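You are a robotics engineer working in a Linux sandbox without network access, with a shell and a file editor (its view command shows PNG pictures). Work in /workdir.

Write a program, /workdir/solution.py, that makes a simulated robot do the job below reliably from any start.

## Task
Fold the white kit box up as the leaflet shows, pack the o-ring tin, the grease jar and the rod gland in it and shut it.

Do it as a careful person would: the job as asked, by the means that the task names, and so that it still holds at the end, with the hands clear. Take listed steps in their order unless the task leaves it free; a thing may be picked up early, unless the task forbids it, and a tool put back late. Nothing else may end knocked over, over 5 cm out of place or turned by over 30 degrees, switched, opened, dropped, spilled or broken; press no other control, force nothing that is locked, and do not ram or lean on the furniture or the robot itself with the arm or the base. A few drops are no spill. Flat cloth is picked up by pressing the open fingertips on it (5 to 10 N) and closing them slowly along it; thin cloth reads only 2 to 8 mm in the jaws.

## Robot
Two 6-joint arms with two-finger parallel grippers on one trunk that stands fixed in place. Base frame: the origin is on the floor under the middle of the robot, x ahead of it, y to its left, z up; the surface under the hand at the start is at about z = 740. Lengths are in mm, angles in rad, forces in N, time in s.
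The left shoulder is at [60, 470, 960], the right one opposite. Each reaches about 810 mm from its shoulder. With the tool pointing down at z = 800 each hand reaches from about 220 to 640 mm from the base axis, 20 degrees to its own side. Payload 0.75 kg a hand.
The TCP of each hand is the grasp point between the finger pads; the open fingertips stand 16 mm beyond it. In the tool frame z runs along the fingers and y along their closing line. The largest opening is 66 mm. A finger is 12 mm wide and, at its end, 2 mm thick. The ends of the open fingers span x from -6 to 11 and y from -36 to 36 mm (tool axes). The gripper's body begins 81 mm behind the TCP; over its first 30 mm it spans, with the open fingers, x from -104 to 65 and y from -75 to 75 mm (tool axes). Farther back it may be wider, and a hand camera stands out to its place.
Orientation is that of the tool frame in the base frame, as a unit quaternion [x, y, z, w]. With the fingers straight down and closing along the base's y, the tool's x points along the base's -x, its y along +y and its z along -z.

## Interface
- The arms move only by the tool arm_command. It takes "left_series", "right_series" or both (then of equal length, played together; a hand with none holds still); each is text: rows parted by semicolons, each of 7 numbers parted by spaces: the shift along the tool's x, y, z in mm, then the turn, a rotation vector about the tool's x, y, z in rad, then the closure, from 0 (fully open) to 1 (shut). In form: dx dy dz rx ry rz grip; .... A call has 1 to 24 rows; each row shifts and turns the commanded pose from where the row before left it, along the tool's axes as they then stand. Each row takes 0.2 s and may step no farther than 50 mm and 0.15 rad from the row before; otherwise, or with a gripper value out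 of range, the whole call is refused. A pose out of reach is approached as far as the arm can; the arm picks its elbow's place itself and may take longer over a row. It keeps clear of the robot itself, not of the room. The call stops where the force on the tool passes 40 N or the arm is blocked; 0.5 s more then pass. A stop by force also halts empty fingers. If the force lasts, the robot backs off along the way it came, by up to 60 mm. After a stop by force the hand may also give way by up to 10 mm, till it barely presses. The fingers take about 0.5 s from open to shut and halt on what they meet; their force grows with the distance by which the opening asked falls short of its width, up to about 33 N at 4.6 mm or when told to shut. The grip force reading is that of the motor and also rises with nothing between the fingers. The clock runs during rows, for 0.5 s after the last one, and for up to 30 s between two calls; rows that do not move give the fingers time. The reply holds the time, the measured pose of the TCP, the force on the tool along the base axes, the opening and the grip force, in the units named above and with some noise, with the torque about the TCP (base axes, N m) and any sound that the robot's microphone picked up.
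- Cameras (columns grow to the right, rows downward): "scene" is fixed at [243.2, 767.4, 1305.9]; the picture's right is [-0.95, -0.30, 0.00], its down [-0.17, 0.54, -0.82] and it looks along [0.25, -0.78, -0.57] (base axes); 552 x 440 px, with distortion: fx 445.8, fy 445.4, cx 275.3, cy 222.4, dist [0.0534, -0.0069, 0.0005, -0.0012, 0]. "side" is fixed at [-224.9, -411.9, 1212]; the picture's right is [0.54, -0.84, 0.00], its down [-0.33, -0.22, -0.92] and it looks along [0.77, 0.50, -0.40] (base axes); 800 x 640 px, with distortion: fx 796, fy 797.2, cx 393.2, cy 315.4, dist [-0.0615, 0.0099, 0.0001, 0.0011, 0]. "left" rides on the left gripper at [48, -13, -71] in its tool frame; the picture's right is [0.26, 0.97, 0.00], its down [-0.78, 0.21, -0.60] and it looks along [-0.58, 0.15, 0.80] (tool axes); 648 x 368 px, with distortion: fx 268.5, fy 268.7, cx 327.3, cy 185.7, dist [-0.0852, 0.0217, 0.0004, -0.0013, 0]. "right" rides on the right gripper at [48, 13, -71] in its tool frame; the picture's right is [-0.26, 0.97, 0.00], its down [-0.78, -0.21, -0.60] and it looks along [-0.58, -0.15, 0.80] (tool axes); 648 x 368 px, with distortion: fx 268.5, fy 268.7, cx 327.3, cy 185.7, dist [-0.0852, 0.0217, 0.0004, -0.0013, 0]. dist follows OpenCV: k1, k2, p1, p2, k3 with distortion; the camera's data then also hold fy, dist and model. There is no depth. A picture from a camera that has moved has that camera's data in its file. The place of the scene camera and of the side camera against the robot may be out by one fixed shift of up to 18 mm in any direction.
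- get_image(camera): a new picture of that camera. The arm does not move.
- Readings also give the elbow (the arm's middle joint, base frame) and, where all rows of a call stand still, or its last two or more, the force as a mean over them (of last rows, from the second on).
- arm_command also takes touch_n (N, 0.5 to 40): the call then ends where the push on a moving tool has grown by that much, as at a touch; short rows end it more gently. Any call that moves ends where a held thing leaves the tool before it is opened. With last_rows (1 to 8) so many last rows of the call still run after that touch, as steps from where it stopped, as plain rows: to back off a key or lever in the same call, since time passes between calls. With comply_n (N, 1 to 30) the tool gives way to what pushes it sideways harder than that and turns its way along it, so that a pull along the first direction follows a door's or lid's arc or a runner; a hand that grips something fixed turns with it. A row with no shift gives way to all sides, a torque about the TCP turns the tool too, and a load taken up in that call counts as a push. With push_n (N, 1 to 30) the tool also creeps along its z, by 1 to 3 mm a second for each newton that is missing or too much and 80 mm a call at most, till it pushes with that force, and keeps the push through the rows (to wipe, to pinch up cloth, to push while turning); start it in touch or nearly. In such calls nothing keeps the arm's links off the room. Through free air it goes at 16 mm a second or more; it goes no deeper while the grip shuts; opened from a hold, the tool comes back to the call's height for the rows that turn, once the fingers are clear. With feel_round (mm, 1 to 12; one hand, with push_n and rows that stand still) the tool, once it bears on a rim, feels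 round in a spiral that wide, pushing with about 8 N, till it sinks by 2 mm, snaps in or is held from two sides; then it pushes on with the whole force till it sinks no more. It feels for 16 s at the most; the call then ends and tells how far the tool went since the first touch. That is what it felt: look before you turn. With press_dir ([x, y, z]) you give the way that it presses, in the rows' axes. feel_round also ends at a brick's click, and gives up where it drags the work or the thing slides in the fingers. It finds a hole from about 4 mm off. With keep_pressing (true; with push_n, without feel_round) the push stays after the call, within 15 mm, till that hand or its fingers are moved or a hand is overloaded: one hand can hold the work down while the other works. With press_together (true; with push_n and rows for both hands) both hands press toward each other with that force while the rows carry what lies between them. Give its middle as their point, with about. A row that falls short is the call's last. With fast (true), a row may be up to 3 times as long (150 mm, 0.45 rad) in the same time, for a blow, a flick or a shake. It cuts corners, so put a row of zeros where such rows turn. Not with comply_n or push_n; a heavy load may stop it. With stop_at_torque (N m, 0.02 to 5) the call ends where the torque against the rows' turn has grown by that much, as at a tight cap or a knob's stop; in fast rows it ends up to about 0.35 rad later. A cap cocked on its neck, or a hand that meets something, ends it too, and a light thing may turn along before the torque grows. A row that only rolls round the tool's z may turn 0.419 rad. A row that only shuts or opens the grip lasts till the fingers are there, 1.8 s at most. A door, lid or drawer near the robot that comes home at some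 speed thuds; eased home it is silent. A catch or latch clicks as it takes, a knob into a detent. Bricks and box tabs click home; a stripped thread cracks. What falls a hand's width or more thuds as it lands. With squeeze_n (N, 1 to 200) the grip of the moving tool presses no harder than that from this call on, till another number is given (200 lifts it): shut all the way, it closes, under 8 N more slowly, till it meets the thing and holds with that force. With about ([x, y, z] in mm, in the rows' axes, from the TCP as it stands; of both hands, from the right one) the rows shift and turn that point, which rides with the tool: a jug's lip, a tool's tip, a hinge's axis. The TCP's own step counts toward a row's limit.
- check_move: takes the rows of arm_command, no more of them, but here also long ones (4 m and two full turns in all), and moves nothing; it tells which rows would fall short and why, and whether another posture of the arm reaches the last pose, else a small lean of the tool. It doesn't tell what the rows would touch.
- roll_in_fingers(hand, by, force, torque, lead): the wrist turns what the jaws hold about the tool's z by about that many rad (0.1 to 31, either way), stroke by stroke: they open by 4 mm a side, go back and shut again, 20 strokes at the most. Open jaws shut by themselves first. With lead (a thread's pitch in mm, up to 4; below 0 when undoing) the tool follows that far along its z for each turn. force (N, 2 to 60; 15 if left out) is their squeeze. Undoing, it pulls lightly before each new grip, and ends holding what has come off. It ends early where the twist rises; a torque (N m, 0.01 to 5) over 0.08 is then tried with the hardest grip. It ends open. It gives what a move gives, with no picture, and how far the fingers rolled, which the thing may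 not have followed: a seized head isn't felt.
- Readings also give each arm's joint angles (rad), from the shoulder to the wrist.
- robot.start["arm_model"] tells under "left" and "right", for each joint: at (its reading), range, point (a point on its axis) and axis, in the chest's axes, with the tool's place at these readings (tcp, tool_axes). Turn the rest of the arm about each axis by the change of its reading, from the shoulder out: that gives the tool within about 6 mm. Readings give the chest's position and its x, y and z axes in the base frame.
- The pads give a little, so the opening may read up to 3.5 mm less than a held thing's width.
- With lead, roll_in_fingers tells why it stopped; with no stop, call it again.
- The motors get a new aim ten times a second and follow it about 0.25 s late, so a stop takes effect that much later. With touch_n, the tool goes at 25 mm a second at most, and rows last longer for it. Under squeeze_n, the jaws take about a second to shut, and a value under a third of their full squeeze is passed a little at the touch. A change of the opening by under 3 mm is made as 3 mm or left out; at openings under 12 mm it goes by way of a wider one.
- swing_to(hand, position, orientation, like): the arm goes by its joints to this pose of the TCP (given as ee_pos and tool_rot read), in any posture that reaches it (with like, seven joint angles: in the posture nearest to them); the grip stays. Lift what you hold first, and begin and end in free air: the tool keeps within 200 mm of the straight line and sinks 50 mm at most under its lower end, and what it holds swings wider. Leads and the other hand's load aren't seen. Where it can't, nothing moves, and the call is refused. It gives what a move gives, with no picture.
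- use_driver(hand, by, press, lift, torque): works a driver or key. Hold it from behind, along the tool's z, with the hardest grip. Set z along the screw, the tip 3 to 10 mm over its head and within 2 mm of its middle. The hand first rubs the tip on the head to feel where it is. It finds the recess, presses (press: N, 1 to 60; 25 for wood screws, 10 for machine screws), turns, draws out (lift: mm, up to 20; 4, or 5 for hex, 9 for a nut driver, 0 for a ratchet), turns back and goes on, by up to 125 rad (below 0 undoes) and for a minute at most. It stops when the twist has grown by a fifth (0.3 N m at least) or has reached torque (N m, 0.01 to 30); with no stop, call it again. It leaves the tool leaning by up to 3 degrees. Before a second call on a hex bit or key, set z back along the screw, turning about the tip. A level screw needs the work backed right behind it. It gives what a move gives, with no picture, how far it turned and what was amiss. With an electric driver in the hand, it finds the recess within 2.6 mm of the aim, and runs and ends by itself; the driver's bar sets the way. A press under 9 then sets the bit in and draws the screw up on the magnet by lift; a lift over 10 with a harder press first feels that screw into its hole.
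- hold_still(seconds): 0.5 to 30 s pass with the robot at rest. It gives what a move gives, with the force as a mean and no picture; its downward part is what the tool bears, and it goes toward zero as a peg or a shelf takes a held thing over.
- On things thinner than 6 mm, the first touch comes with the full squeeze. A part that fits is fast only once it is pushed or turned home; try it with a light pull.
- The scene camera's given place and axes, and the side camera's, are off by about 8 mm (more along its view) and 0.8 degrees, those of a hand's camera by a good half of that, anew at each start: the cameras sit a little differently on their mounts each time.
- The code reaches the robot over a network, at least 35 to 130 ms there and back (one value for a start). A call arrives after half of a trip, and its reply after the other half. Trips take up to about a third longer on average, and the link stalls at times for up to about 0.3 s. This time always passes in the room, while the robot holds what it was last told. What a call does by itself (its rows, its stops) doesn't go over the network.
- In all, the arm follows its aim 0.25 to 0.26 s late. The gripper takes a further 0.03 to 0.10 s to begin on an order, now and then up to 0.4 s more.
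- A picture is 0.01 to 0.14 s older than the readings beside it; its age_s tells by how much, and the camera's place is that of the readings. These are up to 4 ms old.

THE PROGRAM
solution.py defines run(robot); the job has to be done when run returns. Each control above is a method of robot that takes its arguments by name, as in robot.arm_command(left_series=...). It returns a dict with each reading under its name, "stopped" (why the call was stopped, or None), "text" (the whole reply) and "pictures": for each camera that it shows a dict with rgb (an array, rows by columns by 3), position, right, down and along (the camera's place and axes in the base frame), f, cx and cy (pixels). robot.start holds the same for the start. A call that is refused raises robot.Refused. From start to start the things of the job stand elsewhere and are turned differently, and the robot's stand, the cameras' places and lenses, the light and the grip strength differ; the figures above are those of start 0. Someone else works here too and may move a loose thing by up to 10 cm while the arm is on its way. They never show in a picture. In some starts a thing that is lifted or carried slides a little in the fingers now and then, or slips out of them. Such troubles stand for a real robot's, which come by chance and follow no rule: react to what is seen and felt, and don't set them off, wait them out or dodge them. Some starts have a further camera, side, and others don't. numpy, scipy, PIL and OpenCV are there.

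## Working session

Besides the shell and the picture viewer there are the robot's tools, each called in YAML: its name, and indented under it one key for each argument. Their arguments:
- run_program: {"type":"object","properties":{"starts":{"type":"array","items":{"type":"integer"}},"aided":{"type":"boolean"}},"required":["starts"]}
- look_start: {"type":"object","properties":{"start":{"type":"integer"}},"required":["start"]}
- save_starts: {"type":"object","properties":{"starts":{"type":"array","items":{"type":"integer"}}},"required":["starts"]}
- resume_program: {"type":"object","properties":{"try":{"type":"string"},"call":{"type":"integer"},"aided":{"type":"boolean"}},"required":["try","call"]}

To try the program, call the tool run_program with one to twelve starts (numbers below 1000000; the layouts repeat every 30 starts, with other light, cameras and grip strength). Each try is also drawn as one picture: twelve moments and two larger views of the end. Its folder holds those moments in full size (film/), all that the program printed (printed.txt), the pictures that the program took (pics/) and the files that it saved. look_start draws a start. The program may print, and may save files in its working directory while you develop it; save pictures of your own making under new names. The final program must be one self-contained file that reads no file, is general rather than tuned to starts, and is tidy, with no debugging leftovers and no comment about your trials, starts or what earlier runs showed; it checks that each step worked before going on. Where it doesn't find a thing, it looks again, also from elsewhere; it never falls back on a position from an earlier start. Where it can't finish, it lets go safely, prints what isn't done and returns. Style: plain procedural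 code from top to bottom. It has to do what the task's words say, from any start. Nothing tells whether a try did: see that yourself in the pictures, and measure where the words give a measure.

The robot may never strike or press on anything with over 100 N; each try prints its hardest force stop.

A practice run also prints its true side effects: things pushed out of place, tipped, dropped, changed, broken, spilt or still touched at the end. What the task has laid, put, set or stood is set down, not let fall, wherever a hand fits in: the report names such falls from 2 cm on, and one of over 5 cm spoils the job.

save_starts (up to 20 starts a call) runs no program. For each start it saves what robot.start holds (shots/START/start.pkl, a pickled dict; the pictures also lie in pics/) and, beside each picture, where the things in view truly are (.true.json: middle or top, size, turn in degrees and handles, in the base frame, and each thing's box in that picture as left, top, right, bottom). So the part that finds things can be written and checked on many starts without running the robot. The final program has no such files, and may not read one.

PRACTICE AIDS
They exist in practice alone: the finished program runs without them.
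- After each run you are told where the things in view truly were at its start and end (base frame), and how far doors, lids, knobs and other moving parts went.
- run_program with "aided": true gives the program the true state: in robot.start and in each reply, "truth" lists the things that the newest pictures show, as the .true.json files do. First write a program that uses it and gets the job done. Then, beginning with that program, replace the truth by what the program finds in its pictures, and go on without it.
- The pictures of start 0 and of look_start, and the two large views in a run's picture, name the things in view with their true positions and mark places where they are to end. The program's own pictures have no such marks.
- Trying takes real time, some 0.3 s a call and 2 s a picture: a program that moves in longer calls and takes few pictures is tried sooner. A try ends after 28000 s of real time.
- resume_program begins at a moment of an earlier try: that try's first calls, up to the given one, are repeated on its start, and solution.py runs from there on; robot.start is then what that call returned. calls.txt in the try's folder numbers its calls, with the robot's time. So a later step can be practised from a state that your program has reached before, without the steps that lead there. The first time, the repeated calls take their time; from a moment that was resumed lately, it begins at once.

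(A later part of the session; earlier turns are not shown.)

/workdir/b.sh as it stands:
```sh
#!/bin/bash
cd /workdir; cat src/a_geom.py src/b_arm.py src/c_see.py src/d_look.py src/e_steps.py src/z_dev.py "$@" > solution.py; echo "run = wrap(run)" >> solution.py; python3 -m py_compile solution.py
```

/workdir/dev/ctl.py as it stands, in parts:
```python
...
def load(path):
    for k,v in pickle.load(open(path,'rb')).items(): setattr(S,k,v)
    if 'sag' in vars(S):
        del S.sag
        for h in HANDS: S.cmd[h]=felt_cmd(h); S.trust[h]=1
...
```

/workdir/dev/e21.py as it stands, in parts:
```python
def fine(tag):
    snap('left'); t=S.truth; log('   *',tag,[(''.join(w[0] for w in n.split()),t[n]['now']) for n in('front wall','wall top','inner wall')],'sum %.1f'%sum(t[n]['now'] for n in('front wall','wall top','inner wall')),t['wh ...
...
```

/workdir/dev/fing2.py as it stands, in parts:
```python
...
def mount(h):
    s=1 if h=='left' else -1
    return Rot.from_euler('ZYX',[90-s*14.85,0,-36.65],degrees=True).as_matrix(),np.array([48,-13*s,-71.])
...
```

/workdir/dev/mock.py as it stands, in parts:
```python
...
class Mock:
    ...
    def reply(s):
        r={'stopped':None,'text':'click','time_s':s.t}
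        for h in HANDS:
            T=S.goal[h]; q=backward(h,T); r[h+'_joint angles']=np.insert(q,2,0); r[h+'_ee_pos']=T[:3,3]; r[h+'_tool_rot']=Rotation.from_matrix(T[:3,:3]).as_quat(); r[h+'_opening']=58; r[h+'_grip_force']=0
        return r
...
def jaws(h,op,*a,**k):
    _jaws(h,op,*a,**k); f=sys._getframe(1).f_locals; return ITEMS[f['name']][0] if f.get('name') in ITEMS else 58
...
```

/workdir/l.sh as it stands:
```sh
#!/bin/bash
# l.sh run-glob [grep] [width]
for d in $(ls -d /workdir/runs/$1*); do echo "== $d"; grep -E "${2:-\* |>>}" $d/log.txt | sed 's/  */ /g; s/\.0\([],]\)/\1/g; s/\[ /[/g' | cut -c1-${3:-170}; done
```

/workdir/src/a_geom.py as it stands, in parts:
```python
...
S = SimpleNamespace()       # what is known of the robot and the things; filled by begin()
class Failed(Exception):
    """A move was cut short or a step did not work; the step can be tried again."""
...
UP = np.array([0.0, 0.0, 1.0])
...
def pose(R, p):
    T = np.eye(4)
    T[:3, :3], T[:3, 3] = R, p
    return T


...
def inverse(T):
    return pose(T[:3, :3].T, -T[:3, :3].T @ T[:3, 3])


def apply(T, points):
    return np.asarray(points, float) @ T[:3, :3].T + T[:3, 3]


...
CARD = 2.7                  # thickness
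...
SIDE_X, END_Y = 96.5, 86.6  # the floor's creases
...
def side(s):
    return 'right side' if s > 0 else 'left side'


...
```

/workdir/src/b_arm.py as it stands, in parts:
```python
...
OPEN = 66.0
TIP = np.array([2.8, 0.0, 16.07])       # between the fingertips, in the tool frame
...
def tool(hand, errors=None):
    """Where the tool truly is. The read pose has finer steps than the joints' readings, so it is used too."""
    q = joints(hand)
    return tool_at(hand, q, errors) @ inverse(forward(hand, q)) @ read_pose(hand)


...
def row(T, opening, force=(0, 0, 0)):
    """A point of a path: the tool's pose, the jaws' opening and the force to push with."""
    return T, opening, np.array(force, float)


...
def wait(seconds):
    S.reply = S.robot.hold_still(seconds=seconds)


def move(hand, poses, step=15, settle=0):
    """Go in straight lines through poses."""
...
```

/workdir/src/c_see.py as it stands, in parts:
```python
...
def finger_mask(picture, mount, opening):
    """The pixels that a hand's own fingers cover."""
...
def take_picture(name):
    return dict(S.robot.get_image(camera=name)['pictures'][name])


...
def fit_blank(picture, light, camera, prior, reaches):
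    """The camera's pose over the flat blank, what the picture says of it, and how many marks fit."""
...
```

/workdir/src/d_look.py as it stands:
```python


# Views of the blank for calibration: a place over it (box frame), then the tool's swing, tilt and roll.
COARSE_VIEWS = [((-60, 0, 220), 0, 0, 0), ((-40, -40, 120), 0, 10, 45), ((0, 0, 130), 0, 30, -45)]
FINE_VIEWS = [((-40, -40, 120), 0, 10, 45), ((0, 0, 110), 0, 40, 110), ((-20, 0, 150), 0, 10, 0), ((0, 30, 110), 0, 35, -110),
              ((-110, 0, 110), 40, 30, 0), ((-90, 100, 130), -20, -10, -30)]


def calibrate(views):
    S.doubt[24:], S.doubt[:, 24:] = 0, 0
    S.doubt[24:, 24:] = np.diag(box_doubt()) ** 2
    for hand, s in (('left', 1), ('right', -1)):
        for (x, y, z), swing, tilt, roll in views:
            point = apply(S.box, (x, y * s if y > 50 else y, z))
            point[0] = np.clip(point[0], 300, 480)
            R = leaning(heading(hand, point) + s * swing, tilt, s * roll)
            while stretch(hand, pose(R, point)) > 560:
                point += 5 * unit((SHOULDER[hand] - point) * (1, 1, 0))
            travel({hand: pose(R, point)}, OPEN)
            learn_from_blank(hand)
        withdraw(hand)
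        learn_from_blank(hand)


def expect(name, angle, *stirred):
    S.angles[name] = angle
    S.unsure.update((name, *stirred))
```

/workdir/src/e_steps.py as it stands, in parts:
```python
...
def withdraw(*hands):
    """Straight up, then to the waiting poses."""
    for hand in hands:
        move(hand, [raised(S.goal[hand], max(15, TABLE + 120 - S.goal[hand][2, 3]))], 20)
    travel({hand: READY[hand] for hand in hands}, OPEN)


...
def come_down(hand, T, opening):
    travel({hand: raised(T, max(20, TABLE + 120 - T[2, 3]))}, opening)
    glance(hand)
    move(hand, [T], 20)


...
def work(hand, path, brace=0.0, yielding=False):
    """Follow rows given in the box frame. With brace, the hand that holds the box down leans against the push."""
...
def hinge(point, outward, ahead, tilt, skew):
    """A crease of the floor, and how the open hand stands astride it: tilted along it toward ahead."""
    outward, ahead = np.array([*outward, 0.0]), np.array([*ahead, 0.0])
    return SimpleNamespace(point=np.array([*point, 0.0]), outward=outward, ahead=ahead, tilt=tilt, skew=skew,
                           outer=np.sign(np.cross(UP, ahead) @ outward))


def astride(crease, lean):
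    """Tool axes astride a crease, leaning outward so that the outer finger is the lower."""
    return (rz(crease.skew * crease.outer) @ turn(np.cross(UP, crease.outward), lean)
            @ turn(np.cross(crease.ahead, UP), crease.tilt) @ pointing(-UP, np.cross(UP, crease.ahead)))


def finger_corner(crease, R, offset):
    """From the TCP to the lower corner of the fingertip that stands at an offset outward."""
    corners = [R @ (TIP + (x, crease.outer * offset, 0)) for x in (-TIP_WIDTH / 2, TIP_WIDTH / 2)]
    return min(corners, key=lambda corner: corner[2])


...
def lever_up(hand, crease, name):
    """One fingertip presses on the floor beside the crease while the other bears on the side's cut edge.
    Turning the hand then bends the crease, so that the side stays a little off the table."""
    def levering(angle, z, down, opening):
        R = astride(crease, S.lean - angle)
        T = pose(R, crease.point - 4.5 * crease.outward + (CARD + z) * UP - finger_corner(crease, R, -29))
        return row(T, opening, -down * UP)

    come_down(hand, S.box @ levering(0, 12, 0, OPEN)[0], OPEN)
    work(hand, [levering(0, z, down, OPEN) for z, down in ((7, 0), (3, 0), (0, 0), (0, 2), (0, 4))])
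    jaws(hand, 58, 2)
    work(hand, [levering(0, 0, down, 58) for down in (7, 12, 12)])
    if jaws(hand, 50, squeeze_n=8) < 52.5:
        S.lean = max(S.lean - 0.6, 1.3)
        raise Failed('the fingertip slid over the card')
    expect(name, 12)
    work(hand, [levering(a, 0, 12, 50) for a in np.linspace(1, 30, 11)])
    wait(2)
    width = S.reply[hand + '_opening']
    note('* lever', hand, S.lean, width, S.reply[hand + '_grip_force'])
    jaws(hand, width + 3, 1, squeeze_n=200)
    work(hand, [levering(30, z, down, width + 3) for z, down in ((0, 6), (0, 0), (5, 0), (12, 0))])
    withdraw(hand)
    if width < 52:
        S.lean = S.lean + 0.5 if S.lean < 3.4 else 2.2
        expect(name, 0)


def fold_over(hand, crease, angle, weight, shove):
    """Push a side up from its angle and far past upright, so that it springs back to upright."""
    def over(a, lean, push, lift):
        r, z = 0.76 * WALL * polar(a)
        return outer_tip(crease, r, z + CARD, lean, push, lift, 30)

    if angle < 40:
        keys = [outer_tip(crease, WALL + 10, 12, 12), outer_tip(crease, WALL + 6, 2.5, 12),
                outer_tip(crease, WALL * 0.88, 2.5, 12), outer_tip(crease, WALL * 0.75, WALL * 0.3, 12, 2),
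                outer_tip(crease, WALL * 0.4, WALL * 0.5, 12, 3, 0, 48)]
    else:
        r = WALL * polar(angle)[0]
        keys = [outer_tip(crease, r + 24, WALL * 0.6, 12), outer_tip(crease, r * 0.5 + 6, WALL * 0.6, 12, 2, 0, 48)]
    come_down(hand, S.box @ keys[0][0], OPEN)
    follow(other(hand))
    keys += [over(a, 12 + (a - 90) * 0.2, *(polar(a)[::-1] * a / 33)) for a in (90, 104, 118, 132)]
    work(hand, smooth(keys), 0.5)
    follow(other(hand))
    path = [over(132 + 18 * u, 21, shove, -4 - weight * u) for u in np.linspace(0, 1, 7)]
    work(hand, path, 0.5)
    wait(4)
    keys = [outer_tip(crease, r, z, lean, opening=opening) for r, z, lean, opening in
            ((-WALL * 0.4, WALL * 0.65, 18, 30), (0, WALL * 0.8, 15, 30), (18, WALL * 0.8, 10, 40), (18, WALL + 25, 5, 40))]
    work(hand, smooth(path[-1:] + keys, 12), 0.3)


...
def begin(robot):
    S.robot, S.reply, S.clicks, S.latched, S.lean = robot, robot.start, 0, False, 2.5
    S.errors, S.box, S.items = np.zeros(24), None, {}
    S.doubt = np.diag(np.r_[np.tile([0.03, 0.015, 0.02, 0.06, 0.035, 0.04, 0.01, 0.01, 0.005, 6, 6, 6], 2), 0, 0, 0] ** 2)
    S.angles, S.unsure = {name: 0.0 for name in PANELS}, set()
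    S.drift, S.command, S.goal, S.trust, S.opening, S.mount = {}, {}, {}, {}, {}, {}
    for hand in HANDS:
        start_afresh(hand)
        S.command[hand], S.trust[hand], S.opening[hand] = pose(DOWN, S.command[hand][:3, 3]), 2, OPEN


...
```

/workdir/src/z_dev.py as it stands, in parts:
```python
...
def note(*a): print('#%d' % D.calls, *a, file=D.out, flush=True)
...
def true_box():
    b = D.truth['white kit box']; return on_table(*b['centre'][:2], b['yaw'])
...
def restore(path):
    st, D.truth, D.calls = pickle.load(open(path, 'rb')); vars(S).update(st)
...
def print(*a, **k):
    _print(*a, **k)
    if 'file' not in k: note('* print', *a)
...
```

```bash
cd /workdir; grep -B7 -A3 -E "jaws missed|print slide" runs/054_start12/log.txt | sed 's/  */ /g; s/\.0\([],]\)/\1/g; s/\[ /[/g' | cut -c1-170; grep -B5 -m2 "failed" runs/054_start21/log.txt | sed 's/  */ /g; s/\.0\([],]\)/\1/g; s/\[ /[/g' | cut -c1-150; python3 - <<'EOF'
import pickle
D=pickle.load(open('/workdir/runs/054_start12/data.pkl','rb'))
for i,d in enumerate(D[:80]):
    if d['right_opening']<60 or d['stopped']: print(i,d['time_s'],d['right_opening'],d['right_grip_force'],d['right_wrist_force'],d['stopped'])
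EOF
```

```text
#26 * truth look [435, 21, 741] -9.0 0 o(310,-276,751|0) g(302,-192,752|0) r(549,-233,751|0)
#27 clear_the_way/find_items/travel r t=35 at [-33.3 -269.8 290. ] err [-0. -0.2 0. ] F [-13.5, -7.8, -7.5] op 65.9 d 485
#29 clear_the_way/find_items/travel r t=39 at [-115. -252.3 264.2] err [-0. -0.2 -0.8] F [10.1, 9.1, 2.9] op 65.9 d 394
#30 * truth items [435, 21, 741] -9.0 0 o(310,-276,751|0) g(302,-192,752|0) r(549,-233,751|0)
#31 park/pick_up/travel r t=42 at [153.4 -232.4 111. ] err [-0.2 -0.2 0.7] F [-17.6, -7, 1.8] op 65.9 d 524
#32 * truth below [435, 21, 741] -9.0 0 o(310,-276,751|0) g(302,-192,752|0) r(549,-233,751|0)
#33 park/pick_up/move r t=44 at [153.3 -232.5 20.1] err [-0.2 -0.3 -0.2] F [4.5, 2.9, 5] op 65.9 d 517
#34 * print making room for the blank: the jaws missed the rod gland; trying again
#35 clear_the_way/let_go r t=47 at [152.1 -234.2 15.8] err [-0.7 -0.2 -2. ] F [5.8, 2.8, 6.3] op 0.0 d 516
#36 let_go/move r t=49 at [146. -239.3 70.2] err [-0.7 -1. -2.2] F [17.2, 8.4, -6.8] op 0.0 d 511
#37 let_go/withdraw/move r t=50 at [147.7 -238.5 119.1] err [1. -0.2 -0.9] F [-1.7, -0.2, -8.6] op 0.0 d 517
--
#85 slide_blank/hold_down r t=113 at [2. -169.5 18.3] err [0.3 -1.7 -0.5] F [2.5, 0.3, 17.5] op 0.0 d 477
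#86 hold_down/come_down/travel l t=116 at [3.3 197.8 120.9] err [0.7 -1.1 0.9] F [-12.2, 8.2, 2.2] op 0.0 d 490
#88 hold_down/come_down/move l t=118 at [1.2 198.6 29. ] err [-1.4 -0.3 0.2] F [3.2, -0.8, 5.1] op 0.0 d 480
#89 slide_blank/hold_down l t=120 at [1.1 198.6 18.7] err [-1.5 -0.3 -0.1] F [7.6, -4.2, 20.8] op 0.0 d 480
#90 >> ['stopped in row 5 (right hand): the force on the tool passed its limit at 40 N (the readings are from after the stop); the commanded pose is now the measured one'
#90 slide_blank r t=121 at [9. -162.9 18.5] err [0. 0. 0.] F [13.2, 12.3, 1.6] op 0.8 d 486
#90 slide_blank l t=121 at [-8.9 203.7 24.4] err [0. 0. 0.] F [-11.6, 8.2, 3.3] op 0.0 d 465
#90 * print slide: stopped in row 5 (right hand): the force on the tool passed its limit at 40 N (the readings are from after the stop); the commanded pose is now the mea
#91 run/let_go l t=122 at [-8.4 203.4 24.6] err [0.6 -0.3 0.2] F [-12.3, 8.2, 4.3] op 0.0 d 465
#92 let_go/move l t=124 at [-10.3 204.1 70.9] err [-0.8 0.1 -8.5] F [-0.2, 0.6, -9.3] op 0.0 d 468
#93 run/let_go r t=124 at [7.9 -164.7 18.6] err [-1. -1.5 0. ] F [15.6, 11.8, -3.9] op 0.0 d 485
#248 run/trial r t=349 at [-121.2 -62.3 20.2] err [0.4 0.9 0.9] F [-4.8, -7.1, 14.4] op 66.0 d 445
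#250 run/trial r t=351 at [-122.4 -62.2 19.6] err [-0.8 1. 0.4] F [1.5, 0.4, 20.3] op 58.3 d 445
#252 run/trial r t=355 at [-122. -61.8 23.3] err [-3.2 1.2 -0.1] F [-10.8, -11.5, 20.6] op 52.5 d 463
#253 * trial -1 1.0 12 13 2.5 26 6 58.3 52.9 8.9 0.4 52.5 7.7 8.2
#254 >> ['stopped in row 1 (right hand): the force on the tool passed its limit at 40 N (the readings are from after the stop); the commanded pose is 
#254 * failed stopped in row 1 (right hand): the force on the tool passed its limit at 40 N (the readings are from after the stop); the commanded pose
--
#327 run/trial r t=461 at [-121.8 -60.4 19.9] err [-0. 0.2 0.6] F [-2.7, -5.9, 12.4] op 65.8 d 446
#329 run/trial r t=464 at [-122.3 -60.1 19.6] err [-0.5 0.6 0.3] F [7, 10.7, 24.8] op 58.0 d 446
#331 run/trial r t=467 at [-121.6 -60.7 23.6] err [-2.6 -0.1 0.2] F [-9.3, -9.4, 24.4] op 53.2 d 463
#332 * trial -1 2.8 18 13 2.5 26 1 58.0 53.9 11.1 0.2 53.2 9.1 8.0
#333 >> ['stopped in row 1 (right hand): the force on the tool passed its limit at 40 N (the readings are from after the stop); the commanded pose is 
#333 * failed stopped in row 1 (right hand): the force on the tool passed its limit at 40 N (the readings are from after the stop); the commanded pose
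15 46.4 0.0 24.1 [3.5, 2.4, 4.3] None
16 47.2 0.0 24.4 [5.8, 2.8, 6.3] None
17 48.8 0.0 24.4 [17.2, 8.4, -6.8] None
18 50.0 0.0 24.5 [-1.7, -0.2, -8.6] None
23 62.2 44.9 33.5 [3.1, 1.8, 8.7] None
24 63.4 44.9 33.0 [-2.0, -0.4, -10.5] None
25 64.4 44.9 33.0 [-18.8, -7.8, 0.7] None
26 65.3 44.9 32.4 [3.5, 1.9, 3.7] None
27 66.7 44.9 33.2 [2.4, 2.3, 8.6] None
28 68.1 55.8 0.1 [-1.2, -0.6, 4.5] None
29 69.9 55.8 0.0 [-1.4, -0.1, -8.8] None
30 70.9 55.8 0.1 [-1.5, -1.2, -9.6] None
36 87.0 39.0 32.9 [-0.9, -0.5, 8.9] None
37 88.2 39.0 33.4 [-1.3, -1.9, -11.4] None
38 90.0 39.0 32.8 [-12.0, -5.9, 1.6] None
39 91.0 39.0 33.7 [2.4, 2.1, 6.1] None
40 92.3 39.0 32.7 [0.4, 0.9, 8.3] None
41 93.7 51.9 0.0 [3.8, 1.8, 6.1] None
42 95.5 51.9 0.1 [-0.7, -0.7, -11.4] None
43 96.6 51.9 0.0 [-0.4, -0.6, -10.0] None
47 109.5 0.0 26.0 [-12.8, -10.8, 0.8] None
48 111.1 0.0 25.8 [2.8, 3.4, 6.1] None
49 113.1 0.0 25.7 [2.5, 0.3, 17.5] None
50 116.1 0.0 26.2 [-0.5, -0.5, 15.5] None
51 117.8 0.0 25.5 [0.1, 0.2, 16.6] None
52 119.8 0.0 26.2 [0.6, 0.5, 14.6] None
53 121.2 0.8 2.1 [13.2, 12.3, 1.6] stopped in row 5 (right hand): the force on the tool passed its limit at 40 N (the readings are from after the stop); the commanded pose is now the measured one
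54 121.9 0.4 0.6 [7.6, 5.8, 0.3] None
55 123.5 0.0 0.5 [6.2, 5.1, 0.3] None
56 124.3 0.0 0.0 [15.6, 11.8, -3.9] None
57 125.9 0.0 0.1 [-1.4, -1.4, -9.0] None
58 127.1 0.0 0.0 [0.4, -1.4, -8.8] None
59 128.5 0.0 0.0 [-1.8, -1.9, -8.8] None
61 134.7 0.0 26.2 [-13.2, -11.0, 1.5] None
62 136.4 0.0 26.4 [3.1, 2.9, 4.9] None
63 138.4 0.0 25.4 [1.7, 1.4, 15.5] None
64 141.2 0.0 25.9 [0.7, 0.5, 16.9] None
65 142.9 0.0 25.5 [0.2, 0.6, 16.5] None
66 144.9 0.0 25.8 [1.2, 0.8, 15.2] None
67 146.9 0.0 25.8 [0.4, 1.4, 13.6] None
68 148.7 0.0 26.2 [0.2, 0.0, 14.3] None
69 150.7 0.0 25.1 [-0.6, -1.2, -8.7] None
```

```bash
cd /workdir; ./l.sh 054_start12 '\* truth' 140 | sed -n 4,9p; python3 - <<'EOF'
p='src/e_steps.py'; s=open(p).read()
a=s.index("    work(hand, [levering(0, 0, down, 58) for down in (7, 12, 12)])"); b=s.index('def fold_over(')
s=s[:a]+'''    work(hand, [levering(0, 0, down, 58) for down in (8, 14, 14)])
    if jaws(hand, 42, squeeze_n=11) < 50:
        raise Failed('the fingertip slid over the card')
    work(hand, [levering(a, 0, 14, 42) for a in np.linspace(1, 31, 13)], yielding=True)
    wait(2)
    width = S.reply[hand + '_opening']
    note('* lever', hand, width, S.reply[hand + '_grip_force'])
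    expect(name, 12 if width > 46 else 0)
    work(hand, [levering(31, z, down, width + 1) for z, down in ((0, 6), (0, 0), (5, 0), (12, 0))], yielding=True)
    jaws(hand, OPEN, 1, squeeze_n=200)
    withdraw(hand)


'''+s[b:]
s=s.replace("astride(crease, S.lean - angle)","astride(crease, 2.8 - angle)")
s=s.replace("S.robot, S.reply, S.clicks, S.latched, S.lean = robot, robot.start, 0, False, 2.5","S.robot, S.reply, S.clicks, S.latched = robot, robot.start, 0, False")
open(p,'w').write(s)
EOF
./b.sh src/y_truth.py
```

```text
#30 * truth items [435, 21, 741] -9.0 0 o(310,-276,751|0) g(302,-192,752|0) r(549,-233,751|0)
#32 * truth below [435, 21, 741] -9.0 0 o(310,-276,751|0) g(302,-192,752|0) r(549,-233,751|0)
#41 * truth look [435, 21, 741] -9.0 0 o(310,-276,751|0) g(302,-192,752|0) r(544,-299,751|0)
#43 * truth below [435, 21, 741] -9.0 0 o(310,-276,751|0) g(302,-192,752|0) r(544,-299,751|0)
#45 * truth below [435, 21, 741] -9.0 0 o(310,-276,751|0) g(302,-192,752|0) r(544,-299,751|0)
#59 * truth items [435, 21, 741] -9.0 0 o(310,-276,751|0) g(302,-192,752|0) r(544,-261,751|0)
```

run_program:
  starts: [0,21,9]
  aided: true

```text
start 0: the program ran to its end; ended at 509 s after 306 calls; force stops 0; side effects: none; picture: runs/055_start0/film.png
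truly, at the start (base frame, mm): white kit box middle [455.0, 49.0, 741.0], turned 8.0 degrees; o-ring tin middle [486.0, -245.0, 751.0], turned 2.0 degrees; white kit box inside top [455.0, 51.0, 743.0], turned 8.0 degrees; grease jar middle [586.0, -260.0, 752.0], turned -37.0 degrees; rod gland middle [350.0, -176.0, 751.0], turned -132.0 degrees; white kit box left side middle [333.0, 32.0, 741.0], turned to 0.0 degrees (shut 90.0, open 0.0); white kit box left back ear middle [318.0, 143.0, 741.0], turned to 0.0 degrees (shut 90.0, open 0.0); white kit box inner wall middle [479.0, -122.0, 741.0], turned to -0.0 degrees (shut 90.0, open 0.0); white kit box back wall middle [439.0, 161.0, 741.0], turned to -0.0 degrees (shut 90.0, open 0.0); white kit box left front ear middle [349.0, -80.0, 741.0], turned to -0.0 degrees (shut 90.0, open 0.0); white kit box wall top middle [475.0, -93.0, 741.0], turned to -0.0 degrees (shut 90.0, open 0.0); white kit box left lid wing middle [312.0, 256.0, 741.0], turned to 0.0 degrees (shut 90.0, open 0.0); white kit box front wall middle [470.0, -63.0, 741.0], turned to -0.0 degrees (shut 90.0, open 0.0); white kit box lid middle [424.0, 268.0, 741.0], turned to 0.0 degrees (shut 90.0, open 0.0); white kit box right side middle [577.0, 66.0, 741.0], turned to 0.0 degrees (shut 90.0, open 0.0); white kit box right back ear middle [561.0, 177.0, 741.0], turned to 0.0 degrees (shut 90.0, open 0.0)
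truly, at the end (base frame, mm): white kit box middle [359.0, 33.0, 741.0], turned 6.0 degrees; o-ring tin middle [486.0, -245.0, 751.0], turned 2.0 degrees; white kit box inside top [359.0, 35.0, 743.0], turned 6.0 degrees; grease jar middle [586.0, -260.0, 752.0], turned -37.0 degrees; rod gland middle [350.0, -260.0, 751.0], turned -132.0 degrees; white kit box left front ear middle [256.0, -85.0, 768.0], turned to -35.5 degrees (shut 90.0, open 0.0); white kit box inner wall middle [376.0, -139.0, 742.0], turned to 0.1 degrees (shut 90.0, open 0.0); white kit box wall top middle [373.0, -109.0, 742.0], turned to -0.1 degrees (shut 90.0, open 0.0); white kit box front wall middle [370.0, -80.0, 742.0], turned to 0.2 degrees (shut 90.0, open 0.0); white kit box lid flap middle [326.0, 356.0, 742.0], turned to 0.2 degrees (shut 90.0, open 0.0); white kit box lid middle [337.0, 253.0, 742.0], turned to -0.0 degrees (shut 90.0, open 0.0); white kit box left side middle [263.0, 23.0, 768.0], turned to 89.0 degrees (shut 90.0, open 0.0); white kit box right lid wing middle [449.0, 268.0, 742.0], turned to 0.2 degrees (shut 90.0, open 0.0); white kit box left lid wing middle [224.0, 245.0, 742.0], turned to 0.2 degrees (shut 90.0, open 0.0); white kit box left back ear middle [235.0, 128.0, 768.0], turned to -35.5 degrees (shut 90.0, open 0.0); white kit box back wall middle [348.0, 146.0, 742.0], turned to 0.0 degrees (shut 90.0, open 0.0)
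truly, parts that move: white kit box left side turns from 90 (shut) to 0 (open) degrees: 0 at the start, 0 to 159 on the way, 89 at the end; white kit box left back ear turns from 90 (shut) to 0 (open) degrees: 0 at the start, -71.4 to 0 on the way, -35.5 at the end; white kit box inner wall turns from 90 (shut) to 0 (open) degrees: -0 at the start, -0 to 0.1 on the way, 0.1 at the end; white kit box back wall turns from 90 (shut) to 0 (open) degrees: -0 at the start, -0 to 0.1 on the way, 0 at the end; white kit box left front ear turns from 90 (shut) to 0 (open) degrees: -0 at the start, -71.4 to 0.1 on the way, -35.5 at the end; white kit box wall top turns from 90 (shut) to 0 (open) degrees: -0 at the start, -0.1 to -0 on the way, -0.1 at the end; white kit box left lid wing turns from 90 (shut) to 0 (open) degrees: 0 at the start, 0 to 0.3 on the way, 0.2 at the end; white kit box front wall turns from 90 (shut) to 0 (open) degrees: -0 at the start, -0.1 to 0.4 on the way, 0.2 at the end
Not done: folding up the right side, and the steps after it.

start 21: the program ran to its end; ended at 442 s after 286 calls; force stops 0; side effects: none; picture: runs/055_start21/film.png
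truly, at the start (base frame, mm): white kit box middle [454.0, 95.0, 741.0], turned -18.0 degrees; o-ring tin middle [531.0, -234.0, 751.0], turned -166.0 degrees; white kit box inside top [455.0, 96.0, 743.0], turned -18.0 degrees; grease jar middle [319.0, -153.0, 752.0], turned -102.0 degrees; rod gland middle [395.0, -343.0, 751.0], turned 75.0 degrees; white kit box inner wall middle [400.0, -69.0, 741.0], turned to -0.0 degrees (shut 90.0, open 0.0); white kit box wall top middle [409.0, -41.0, 741.0], turned to -0.0 degrees (shut 90.0, open 0.0); white kit box left front ear middle [302.0, 26.0, 741.0], turned to -0.0 degrees (shut 90.0, open 0.0); white kit box front wall middle [419.0, -13.0, 741.0], turned to -0.0 degrees (shut 90.0, open 0.0); white kit box left side middle [338.0, 133.0, 741.0], turned to 0.0 degrees (shut 90.0, open 0.0); white kit box right front ear middle [536.0, -51.0, 741.0], turned to -0.0 degrees (shut 90.0, open 0.0); white kit box left back ear middle [373.0, 240.0, 741.0], turned to 0.0 degrees (shut 90.0, open 0.0); white kit box back wall middle [490.0, 202.0, 741.0], turned to -0.0 degrees (shut 90.0, open 0.0); white kit box right side middle [571.0, 56.0, 741.0], turned to 0.0 degrees (shut 90.0, open 0.0); white kit box left lid wing middle [418.0, 343.0, 741.0], turned to 0.0 degrees (shut 90.0, open 0.0)
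truly, at the end (base frame, mm): white kit box middle [420.0, 40.0, 742.0], turned -5.0 degrees; o-ring tin middle [527.0, -264.0, 751.0], turned -172.0 degrees; white kit box inside top [420.0, 42.0, 743.0], turned -5.0 degrees; grease jar middle [334.0, -263.0, 752.0], turned -85.0 degrees; rod gland middle [395.0, -343.0, 751.0], turned 75.0 degrees; white kit box inner wall middle [405.0, -132.0, 742.0], turned to 0.1 degrees (shut 90.0, open 0.0); white kit box left front ear middle [288.0, -61.0, 742.0], turned to 0.3 degrees (shut 90.0, open 0.0); white kit box wall top middle [407.0, -102.0, 742.0], turned to -0.1 degrees (shut 90.0, open 0.0); white kit box left lid wing middle [327.0, 274.0, 742.0], turned to 0.2 degrees (shut 90.0, open 0.0); white kit box front wall middle [410.0, -73.0, 742.0], turned to 0.1 degrees (shut 90.0, open 0.0); white kit box lid middle [439.0, 261.0, 742.0], turned to 0.0 degrees (shut 90.0, open 0.0); white kit box lid flap middle [448.0, 364.0, 742.0], turned to 0.4 degrees (shut 90.0, open 0.0); white kit box left back ear middle [307.0, 163.0, 742.0], turned to 0.3 degrees (shut 90.0, open 0.0); white kit box left side middle [297.0, 51.0, 742.0], turned to -0.1 degrees (shut 90.0, open 0.0); white kit box back wall middle [430.0, 153.0, 742.0], turned to -0.0 degrees (shut 90.0, open 0.0); white kit box right front ear middle [533.0, -83.0, 742.0], turned to 0.1 degrees (shut 90.0, open 0.0)
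truly, parts that move: white kit box inner wall turns from 90 (shut) to 0 (open) degrees: -0 at the start, -0 to 0.2 on the way, 0.1 at the end; white kit box wall top turns from 90 (shut) to 0 (open) degrees: -0 at the start, -0.2 to -0 on the way, -0.1 at the end; white kit box left front ear turns from 90 (shut) to 0 (open) degrees: -0 at the start, -0 to 0.3 on the way, 0.3 at the end; white kit box front wall turns from 90 (shut) to 0 (open) degrees: -0 at the start, -0 to 0.1 on the way, 0.1 at the end; white kit box left side turns from 90 (shut) to 0 (open) degrees: 0 at the start, -0.1 to 0.6 on the way, -0.1 at the end; white kit box right front ear turns from 90 (shut) to 0 (open) degrees: -0 at the start, -0 to 0.1 on the way, 0.1 at the end; white kit box left back ear turns from 90 (shut) to 0 (open) degrees: 0 at the start, 0 to 0.3 on the way, 0.3 at the end; white kit box back wall turns from 90 (shut) to 0 (open) degrees: -0 at the start, -0 to -0 on the way, -0 at the end
making room for the blank: the jaws missed the o-ring tin; trying again
folding up the left side: the fingertip slid over the card; trying again
Not done: folding up the left side, and the steps after it.

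start 9: the program ran to its end; ended at 837 s after 503 calls; force stops 1, the hardest at 40 N; side effects: none; picture: runs/055_start9/film.png
truly, at the start (base frame, mm): white kit box middle [426.0, 88.0, 741.0], turned 15.0 degrees; o-ring tin middle [428.0, -270.0, 751.0], turned 169.0 degrees; white kit box inside top [426.0, 89.0, 743.0], turned 15.0 degrees; grease jar middle [597.0, -193.0, 752.0], turned -136.0 degrees; rod gland middle [559.0, -109.0, 751.0], turned -141.0 degrees; white kit box left side middle [307.0, 56.0, 741.0], turned to 0.0 degrees (shut 90.0, open 0.0); white kit box left front ear middle [337.0, -53.0, 741.0], turned to -0.0 degrees (shut 90.0, open 0.0); white kit box left back ear middle [278.0, 165.0, 741.0], turned to 0.0 degrees (shut 90.0, open 0.0); white kit box inner wall middle [471.0, -79.0, 741.0], turned to -0.0 degrees (shut 90.0, open 0.0); white kit box wall top middle [463.0, -50.0, 741.0], turned to -0.0 degrees (shut 90.0, open 0.0); white kit box front wall middle [456.0, -22.0, 741.0], turned to -0.0 degrees (shut 90.0, open 0.0); white kit box back wall middle [397.0, 197.0, 741.0], turned to -0.0 degrees (shut 90.0, open 0.0); white kit box left lid wing middle [259.0, 276.0, 741.0], turned to 0.0 degrees (shut 90.0, open 0.0); white kit box right side middle [545.0, 120.0, 741.0], turned to 0.0 degrees (shut 90.0, open 0.0); white kit box lid middle [369.0, 302.0, 741.0], turned to 0.0 degrees (shut 90.0, open 0.0); white kit box right front ear middle [574.0, 11.0, 741.0], turned to -0.0 degrees (shut 90.0, open 0.0)
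truly, at the end (base frame, mm): white kit box middle [349.0, 40.0, 741.0], turned 0.0 degrees; o-ring tin middle [428.0, -270.0, 751.0], turned 169.0 degrees; white kit box inside top [349.0, 42.0, 743.0], turned 0.0 degrees; grease jar middle [560.0, -263.0, 752.0], turned -141.0 degrees; rod gland middle [335.0, -263.0, 751.0], turned -81.0 degrees; white kit box inner wall middle [349.0, -60.0, 804.0], turned to 71.0 degrees (shut 90.0, open 0.0); white kit box wall top middle [349.0, -81.0, 786.0], turned to 25.0 degrees (shut 90.0, open 0.0); white kit box left front ear middle [283.0, -44.0, 767.0], turned to 89.4 degrees (shut 90.0, open 0.0); white kit box front wall middle [349.0, -63.0, 762.0], turned to 50.9 degrees (shut 90.0, open 0.0); white kit box lid flap middle [348.0, 365.0, 742.0], turned to 0.2 degrees (shut 90.0, open 0.0); white kit box lid middle [349.0, 261.0, 741.0], turned to -0.0 degrees (shut 90.0, open 0.0); white kit box right front ear middle [417.0, -44.0, 769.0], turned to 88.9 degrees (shut 90.0, open 0.0); white kit box left lid wing middle [236.0, 264.0, 742.0], turned to 0.3 degrees (shut 90.0, open 0.0); white kit box right lid wing middle [461.0, 265.0, 742.0], turned to 0.2 degrees (shut 90.0, open 0.0); white kit box left side middle [253.0, 40.0, 768.0], turned to 91.8 degrees (shut 90.0, open 0.0); white kit box left back ear middle [283.0, 123.0, 767.0], turned to 89.6 degrees (shut 90.0, open 0.0)
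truly, parts that move: white kit box left side turns from 90 (shut) to 0 (open) degrees: 0 at the start, 0 to 159.5 on the way, 91.8 at the end; white kit box left front ear turns from 90 (shut) to 0 (open) degrees: -0 at the start, -73.4 to 156.8 on the way, 89.4 at the end; white kit box left back ear turns from 90 (shut) to 0 (open) degrees: 0 at the start, -73.3 to 156.7 on the way, 89.6 at the end; white kit box inner wall turns from 90 (shut) to 0 (open) degrees: -0 at the start, -0.1 to 121 on the way, 71 at the end; white kit box wall top turns from 90 (shut) to 0 (open) degrees: -0 at the start, -0.3 to 98.4 on the way, 25 at the end; white kit box front wall turns from 90 (shut) to 0 (open) degrees: -0 at the start, -0.2 to 90.5 on the way, 50.9 at the end; white kit box back wall turns from 90 (shut) to 0 (open) degrees: -0 at the start, -2.7 to 2.8 on the way, 0 at the end; white kit box left lid wing turns from 90 (shut) to 0 (open) degrees: 0 at the start, 0 to 0.5 on the way, 0.3 at the end
rolling the front wall: stopped in row 3 (right hand): the held thing left the tool; the commanded pose is now the measured one; trying again
drawing back: stopped in row 2 (right hand): the held thing left the tool; the commanded pose is now the measured one
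drawing back: stopped in row 2 (right hand): the held thing left the tool; the commanded pose is now the measured one
drawing back: stopped in row 1 (right hand): the held thing left the tool; the commanded pose is now the measured one
rolling the front wall: stopped in row 4 (right hand): the force on the tool passed its limit at 40 N (the readings are from after the stop); the commanded pose is now the measured one; trying again
rolling the front wall: the jaws missed the inner wall; trying again
rolling the front wall: the jaws missed the inner wall; trying again
rolling the front wall: the jaws missed the inner wall; trying again
rolling the front wall: the jaws missed the inner wall; trying again
Not done: rolling the front wall, and the steps after it.
```

```bash
cd /workdir; ./l.sh 055 '\* (truth look|print|lever|crash|end|saved)|>>| seat|lag' 200 | sed 's/ o(.*//; s/\* truth look//' | cut -c1-150
```

```text
== /workdir/runs/055_start0
#26  [455, 49, 741] 8.0 0
#26 * saved coarse
#49  [455, 49, 741] 8.0 0
#64  [445, 40, 742] 3.0 0
#96 * saved fine
#105 * lever right 40.3 0.0
#112  [443, 39, 741] 2.0 0 ls=6
#121 * lever right 50.6 9.0
#128  [445, 41, 742] 2.0 0 ls=16
#147  [444, 45, 741] 1.0 0 ls=90 lbe=-36 lfe=-36
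#162  [354, 28, 742] 0.0 0 ls=89 lbe=-36 lfe=-36
#171 * lever left 42.6 0.2
#178  [356, 28, 741] 0.0 0 ls=89 lbe=-36 lfe=-36
#187 * lever left 41.2 0.1
#194  [358, 29, 741] 1.0 0 ls=89 lbe=-36 lfe=-36
#203 * lever left 40.9 0.1
#210  [360, 30, 741] 1.0 0 ls=89 lbe=-36 lfe=-36
#219 * lever left 42.2 0.1
#226  [361, 30, 741] 2.0 0 ls=89 lbe=-36 lfe=-36
#235 * lever left 41.4 0.1
#242  [359, 31, 741] 3.0 0 ls=89 lbe=-36 lfe=-36
#251 * lever left 41.6 0.0
#258  [359, 32, 741] 3.0 0 ls=89 lbe=-36 lfe=-36
#267 * lever left 42.2 0.1
#274  [358, 32, 741] 5.0 0 ls=89 lbe=-36 lfe=-36
#283 * lever left 42.0 0.1
#290  [358, 32, 741] 5.0 0 ls=89 lbe=-36 lfe=-36
#299 * lever left 40.9 0.0
#306  [359, 33, 741] 6.0 0 ls=89 lbe=-36 lfe=-36
#306 * print Not done: folding up the right side, and the steps after it.
#306 * end sim 508 real 314 Sun Dec 27 09:17:30 2026
== /workdir/runs/055_start21
#26  [454, 95, 741] -18.0 0
#26 * saved coarse
#34 * print making room for the blank: the jaws missed the o-ring tin; trying again
#41  [454, 95, 741] -18.0 0
#62  [454, 95, 741] -18.0 0
#81  [454, 95, 741] -18.0 0
#96  [436, 49, 741] -6.0 0
#111  [437, 45, 742] -2.0 0
#143 * saved fine
#152 * lever right 42.3 0.1
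#159  [434, 44, 741] -3.0 0
#168 * lever right 42.8 0.0
#175  [432, 45, 741] -3.0 0
#184 * lever right 43.0 0.1
#191  [431, 44, 742] -4.0 0
#200 * lever right 40.9 0.0
#207  [427, 43, 741] -4.0 0
#216 * lever right 40.2 0.0
#223  [425, 42, 741] -5.0 0
#232 * lever right 42.0 0.1
#239  [423, 42, 742] -5.0 0
#248 * lever right 42.1 0.2
#255  [420, 41, 742] -5.0 0
#264 * lever right 42.1 0.0
#271  [419, 41, 742] -5.0 0
#278 * print folding up the left side: the fingertip slid over the card; trying again
#286  [420, 40, 742] -5.0 0
#286 * print Not done: folding up the left side, and the steps after it.
#286 * end sim 442 real 279 Sun Dec 27 09:17:29 2026
== /workdir/runs/055_start9
#26  [426, 88, 741] 15.0 0
#26 * saved coarse
#49  [426, 88, 741] 15.0 0
#68  [428, 87, 742] 15.0 0
#83  [440, 40, 742] 1.0 0
#115 * saved fine
#124 * lever right 54.1 9.3
#131  [441, 40, 742] 1.0 0 ls=14
#150  [440, 45, 742] 1.0 0 ls=91 lbe=-38 lfe=-38
#165  [350, 27, 742] 0.0 0 ls=90 lbe=-38 lfe=-38
#174 * lever left 49.8 9.4
#181  [347, 27, 741] 1.0 0 rs=12 ls=90 lbe=-38 lfe=-38
#198  [342, 24, 741] 2.0 0 rs=88 rfe=-31 ls=90 lbe=-38 lfe=-38
#198 * saved sides
#217  [341, 22, 742] 2.0 0 rs=88 rfe=-31 ls=90 lbe=-38 lfe=-38
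#237  [340, 23, 742] 2.0 0 rs=88 rfe=90 ls=90 lbe=-38 lfe=-38
#252  [371, 26, 742] 0.0 0 rs=88 rfe=90 ls=90 lbe=-38 lfe=-38
#272  [369, 24, 742] 0.0 0 rs=88 rfe=90 ls=90 lbe=90 lfe=-38
#292  [368, 25, 742] 0.0 0 rs=88 rfe=90 ls=90 lbe=90 lfe=89
#292 * saved ears
#306  [366, 24, 742] 1.0 0 fw=16 rs=88 rfe=90 ls=90 lbe=90 lfe=85
#322  [364, 28, 741] 1.0 0 fw=45 rs=88 rfe=90 ls=89 lbe=90 lfe=90
#340  [361, 32, 741] 1.0 0 fw=40 wt=49 rs=88 rfe=90 ls=89 lbe=90 lfe=90
#349 * saved low
#351 seat 26 27.0 5.6
#353 seat 21 22.4 9.0
#354 >> ['stopped in row 2 (right hand): the held thing left the tool; the commanded pose is now the measured one']
#355 seat 17 17.5 0.3
#357 seat 13 14.8 9.6
#359 >> ['stopped in row 3 (right hand): the held thing left the tool; the commanded pose is now the measured one']
#359 * print rolling the front wall: stopped in row 3 (right hand): the held thing left the tool; the commanded pose is now the measured one; trying a
#361 >> ['stopped in row 2 (right hand): the held thing left the tool; the commanded pose is now the measured one']
#361 * print drawing back: stopped in row 2 (right hand): the held thing left the tool; the commanded pose is now the measured one
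#363 >> ['stopped in row 2 (right hand): the held thing left the tool; the commanded pose is now the measured one']
#363 * print drawing back: stopped in row 2 (right hand): the held thing left the tool; the commanded pose is now the measured one
#364 >> ['stopped in row 1 (right hand): the held thing left the tool; the commanded pose is now the measured one']
#365 >> ['stopped in row 1 (right hand): the held thing left the tool; the commanded pose is now the measured one']
#365 * print drawing back: stopped in row 1 (right hand): the held thing left the tool; the commanded pose is now the measured one
#368  [358, 28, 741] 1.0 0 fw=90 wt=70 iw=109 rs=90 rbe=90 rfe=90 ls=90 lbe=90 lfe=90
#377 * saved low
#379 seat 26 40.1 27.0
#381 seat 21 40.3 26.7
#383 seat 17 40.3 26.6
#385 seat 13 40.3 27.0
#387 seat 9 40.3 26.7
#388 seat shut 42.4 8.9
#390 seat down 38.2 32.1 0
#394 seat 26 37.4 32.5
#396 seat 21 37.4 32.7
#398 seat 17 37.4 32.8
#400 seat 13 37.4 32.8
#402 seat 9 37.4 32.1
#403 seat shut 39.3 8.9
#405 seat down 37.4 28.9 0
#409 seat 26 37.0 32.1
#411 seat 21 37.0 31.4
#413 seat 17 36.9 31.7
#415 seat 13 37.0 31.3
#417 seat 9 37.0 31.8
#418 seat shut 39.0 9.0
#420 seat down 37.2 29.8 0
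#424 >> ['stopped in row 4 (right hand): the force on the tool passed its limit at 40 N (the readings are from after the stop); the commanded pose is 
#424 * print rolling the front wall: stopped in row 4 (right hand): the force on the tool passed its limit at 40 N (the readings are from after the st
#435  [349, 40, 741] 0.0 0 fw=52 wt=25 iw=71 rs=89 rfe=89 ls=92 lbe=90 lfe=90
#442 * print rolling the front wall: the jaws missed the inner wall; trying again
#452  [348, 41, 741] 0.0 0 fw=51 wt=25 iw=71 rs=89 rfe=89 ls=92 lbe=90 lfe=89
#459 * print rolling the front wall: the jaws missed the inner wall; trying again
#469  [348, 41, 741] 0.0 0 fw=51 wt=25 iw=71 rs=89 rfe=89 ls=92 lbe=90 lfe=89
#476 * print rolling the front wall: the jaws missed the inner wall; trying again
#486  [348, 40, 741] 0.0 0 fw=51 wt=25 iw=71 rs=89 rfe=89 ls=92 lbe=90 lfe=89
#493 * print rolling the front wall: the jaws missed the inner wall; trying again
#503  [349, 40, 741] 0.0 0 fw=51 wt=25 iw=71 rs=89 rfe=89 ls=92 lbe=90 lfe=89
#503 * print Not done: rolling the front wall, and the steps after it.
#503 * end sim 836 real 556 Sun Dec 27 09:17:30 2026
```

```bash
cd /workdir; cat > dev/dd.py <<'EOF'
import pickle,sys
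D=pickle.load(open('/workdir/runs/%s/data.pkl'%sys.argv[1],'rb')); h=sys.argv[2]; a,b=map(float,sys.argv[3:5])
import numpy as np
np.set_printoptions(precision=1,suppress=True,linewidth=200)
for i,d in enumerate(D):
    if a<=d['time_s']<=b: print(d['time_s'],d[h+'_ee_pos'],d[h+'_opening'],d[h+'_grip_force'],d[h+'_wrist_force'],d[h+'_torque'],np.degrees(d[h+'_joint angles'])[[0,1,3,4,5,6]])
EOF
./l.sh 055_start21 'lever_up|\* lever' 150 | sed -n 1,10p; python3 dev/dd.py 055_start21 right 195 222;  ./l.sh 054_start21 'trial' 150 | sed -n 1,14p
```

```text
== /workdir/runs/055_start21
#144 lever_up/come_down/travel r t=211 at [-122.1 -64. 119. ] err [-0.3 -2.4 -1. ] F [-9.2, -13.1, 2] op 66.0 d 457
#146 lever_up/come_down/move r t=213 at [-121.4 -61.7 33.9] err [0.4 -0.2 2.8] F [2.2, 3.8, 4.9] op 66.0 d 450
#147 raise_side/lever_up r t=214 at [-122.1 -61.9 20.2] err [-0.3 -0.3 1.1] F [-4.9, -9.4, 12.6] op 66.0 d 450
#149 raise_side/lever_up r t=217 at [-123.7 -62.3 19.8] err [-1.9 -0.7 0.7] F [3.5, 0.8, 27.3] op 58.3 d 450
#151 raise_side/lever_up r t=226 at [-109.8 -61.3 30.1] err [-0.7 -0.6 -2. ] F [-8.7, -7.4, 18.8] op 42.4 d 520
#152 * lever right 42.3 0.1
#153 raise_side/lever_up r t=230 at [-109.1 -59.6 42.7] err [0.1 1.1 -1.4] F [13.9, 14.8, -8] op 43.4 d 520
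#155 lever_up/withdraw/move r t=232 at [-109. -59.7 120.4] err [0.1 1. 0.4] F [-1.8, -0.7, -8.6] op 66.0 d 523
#156 lever_up/withdraw/travel r t=235 at [-144.2 -258.9 268.4] err [1.9 1.4 3.4] F [10, 9.6, 2.4] op 66.0 d 394
199.2 [335.2, 47.6, 843.3] 66.0 0.1 [8.8, 20.4, -6.1] [0.33, 0.06, 0.11] [ 68.6  41.2  74.1 -27.6  46.7  54.8]
200.3 [328.4, 44.4, 844.6] 66.0 0.0 [7.6, 19.8, -6.3] [0.28, 0.09, 0.11] [ 69.7  40.5  75.3 -30.   47.7  68.2]
204.6 [344.6, -55.1, 868.8] 66.0 0.1 [-8.5, -13.0, -1.7] [0.2, -0.24, 0.0] [ 56.7  42.4  62.2  -3.   85.1 -44.4]
205.4 [346.1, -55.2, 883.8] 66.0 0.0 [-1.7, -0.3, -8.0] [0.16, -0.22, -0.01] [ 56.5  42.3  59.7  -2.9  88.3 -44.8]
208.7 [280.8, -211.6, 1004.4] 66.0 0.1 [9.7, 12.3, 4.0] [-0.31, 0.15, 0.07] [ 48.5  -8.1 110.4   1.9  69.1 -31.2]
211.4 [314.0, -17.6, 857.0] 66.0 0.2 [-9.2, -13.1, 2.0] [-0.29, 0.12, 0.1] [ 56.3  27.7  94.2  18.5  38.5 -44.5]
213.0 [315.3, -16.0, 771.9] 66.0 0.0 [2.2, 3.8, 4.9] [-0.21, 0.21, 0.16] [ 56.3  37.9  95.4  24.6  28.2 -51.8]
214.5 [314.6, -16.2, 758.2] 66.0 0.1 [-4.9, -9.4, 12.6] [0.03, 0.14, 0.08] [ 56.3  39.6  95.4  26.2  26.6 -53.9]
215.7 [312.8, -16.3, 757.9] 58.6 2.0 [-1.5, -2.9, 13.9] [-0.43, 0.7, 0.41] [ 56.5  39.6  95.5  26.2  26.7 -53.7]
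216.8 [313.0, -16.5, 757.8] 58.3 2.1 [3.5, 0.8, 27.3] [-0.38, 0.92, 0.41] [ 56.4  39.6  95.5  26.4  26.7 -53.8]
== /workdir/runs/054_start21
#137 run/trial/move r t=198 at [-121.8 -59.2 33.5] err [0.4 -0.2 1.1] F [-8.1, -14.8, 4.2] op 66.0 d 485
#138 run/trial r t=200 at [-121.3 -57.7 19.9] err [0.9 1.3 1.5] F [-6.1, -13.5, 11.7] op 65.8 d 485
#140 run/trial r t=202 at [-123.5 -57.9 19. ] err [-1.4 1.1 0.6] F [3.5, 1.8, 23] op 58.0 d 485
#142 run/trial r t=205 at [-124. -57.8 22.7] err [-4.5 0.9 0.1] F [-10, -10.2, 17.9] op 51.3 d 503
#143 * trial -1 1.0 12 8 3.1 12 6 58.3 51.4 5.5 0.5 51.3 5.0 7.0
#145 run/trial r t=208 at [-118.8 -58.7 37.4] err [0.7 -0. 0.7] F [-2.6, -1.4, -8.3] op 54.1 d 503
#147 run/trial/move r t=209 at [-122.5 -56.7 33.1] err [-0.9 -0.4 0. ] F [10.1, 16.7, -7.5] op 66.0 d 488
#148 run/trial r t=211 at [-122.4 -57.6 19. ] err [-0.8 -1.3 -0. ] F [-2.3, -5.6, 9.6] op 66.0 d 488
#150 run/trial r t=213 at [-121.4 -58. 18.9] err [0.2 -1.6 -0.1] F [8.5, 13.1, 21.3] op 59.1 d 488
#152 run/trial r t=221 at [-118.9 -57.7 23.7] err [-0. -1.4 0.5] F [-7.9, -10.9, 19.2] op 58.3 d 505
#153 * trial -1 1.0 12 8 1.9 12 1 59.1 58.6 8.6 -0.0 58.3 7.3 9.8
#155 run/trial r t=224 at [-118.4 -55.9 36.6] err [0.5 0.4 -0.6] F [-2.6, -2, -8.9] op 61.3 d 505
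#157 run/trial/move r t=225 at [-122.1 -61.2 31.9] err [-0.2 -0.6 -1. ] F [9.7, 13.1, -8.4] op 66.0 d 443
```

```bash
cd /workdir; cat > dev/x1.py <<'EOF'
def seen_error(tag, hand):
    picture = take_picture(hand); take_picture('scene')
    blue = cv2.GaussianBlur(picture['rgb'][..., 2].astype(np.float32), (0, 0), 0.7)
    light = np.where(finger_mask(picture, S.mount[hand], S.reply[hand + '_opening']), np.nan, blue / np.percentile(blue, 92))
    T = inverse(S.box) @ tool(hand)
    cam, info, n = fit_blank(picture, light, T @ S.mount[hand], np.diag([30.] * 3 + [.2] * 3) ** 2, (20, 12, 8, 4, 3, 3))
    U = cam @ inverse(S.mount[hand]); w = S.reply[hand + '_opening']
    tips = lambda T: np.array([min([apply(T, TIP + (x, s * w / 2, 0)) for x in (-4.9, 4.9)], key=lambda p: p[2]) for s in (1, -1)])
    note('*', tag, n, 'rot', np.degrees(Rotation.from_matrix(U[:3, :3] @ T[:3, :3].T).as_rotvec()), 'believed', tips(T)[:, ::2].ravel(), 'seen', tips(U)[:, ::2].ravel(), 'w', w, S.reply[hand + '_grip_force'], 'side', D.truth[side(-1)]['now'])
def run(robot):
    S.robot, S.reply = robot, robot.start; restore('/workdir/runs/055_start21/fine.pkl'); D.cams = ['scene']; hand = 'right'
    crease = hinge((-SIDE_X, -60), (-1, 0), (0, 1), 24, 4)
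    def levering(angle, z, down, opening):
        R = astride(crease, 2.8 - angle)
        return row(pose(R, crease.point - 4.5 * crease.outward + (CARD + z) * UP - finger_corner(crease, R, -29)), opening, -down * UP)
    come_down(hand, S.box @ levering(0, 12, 0, OPEN)[0], OPEN)
    for k in range(2):
        seen_error('hover', hand)
        work(hand, [levering(0, z, down, OPEN) for z, down in ((7, 0), (3, 0), (0, 0), (0, 2), (0, 4))]); seen_error('down', hand)
        jaws(hand, 58, 2); seen_error('close', hand)
        work(hand, [levering(0, 0, down, 58) for down in (8, 14, 14)]); seen_error('press', hand)
        jaws(hand, 42, squeeze_n=11); seen_error('pinch', hand)
        for a in (1.5, 4, 8):
            work(hand, [levering(a, 0, 14, 42)], yielding=True); seen_error('a%d' % a, hand)
        w = S.reply[hand + '_opening']
        work(hand, [levering(8, z, down, w + 1) for z, down in ((0, 6), (0, 0), (5, 0), (12, 0))], yielding=True)
        jaws(hand, OPEN, 1, squeeze_n=200); seen_error('off', hand); S.box = true_box()
        move(hand, [S.box @ levering(0, 14, 0, OPEN)[0]])
EOF
./b.sh src/y_truth.py dev/x1.py
```

```text
(no output)
```

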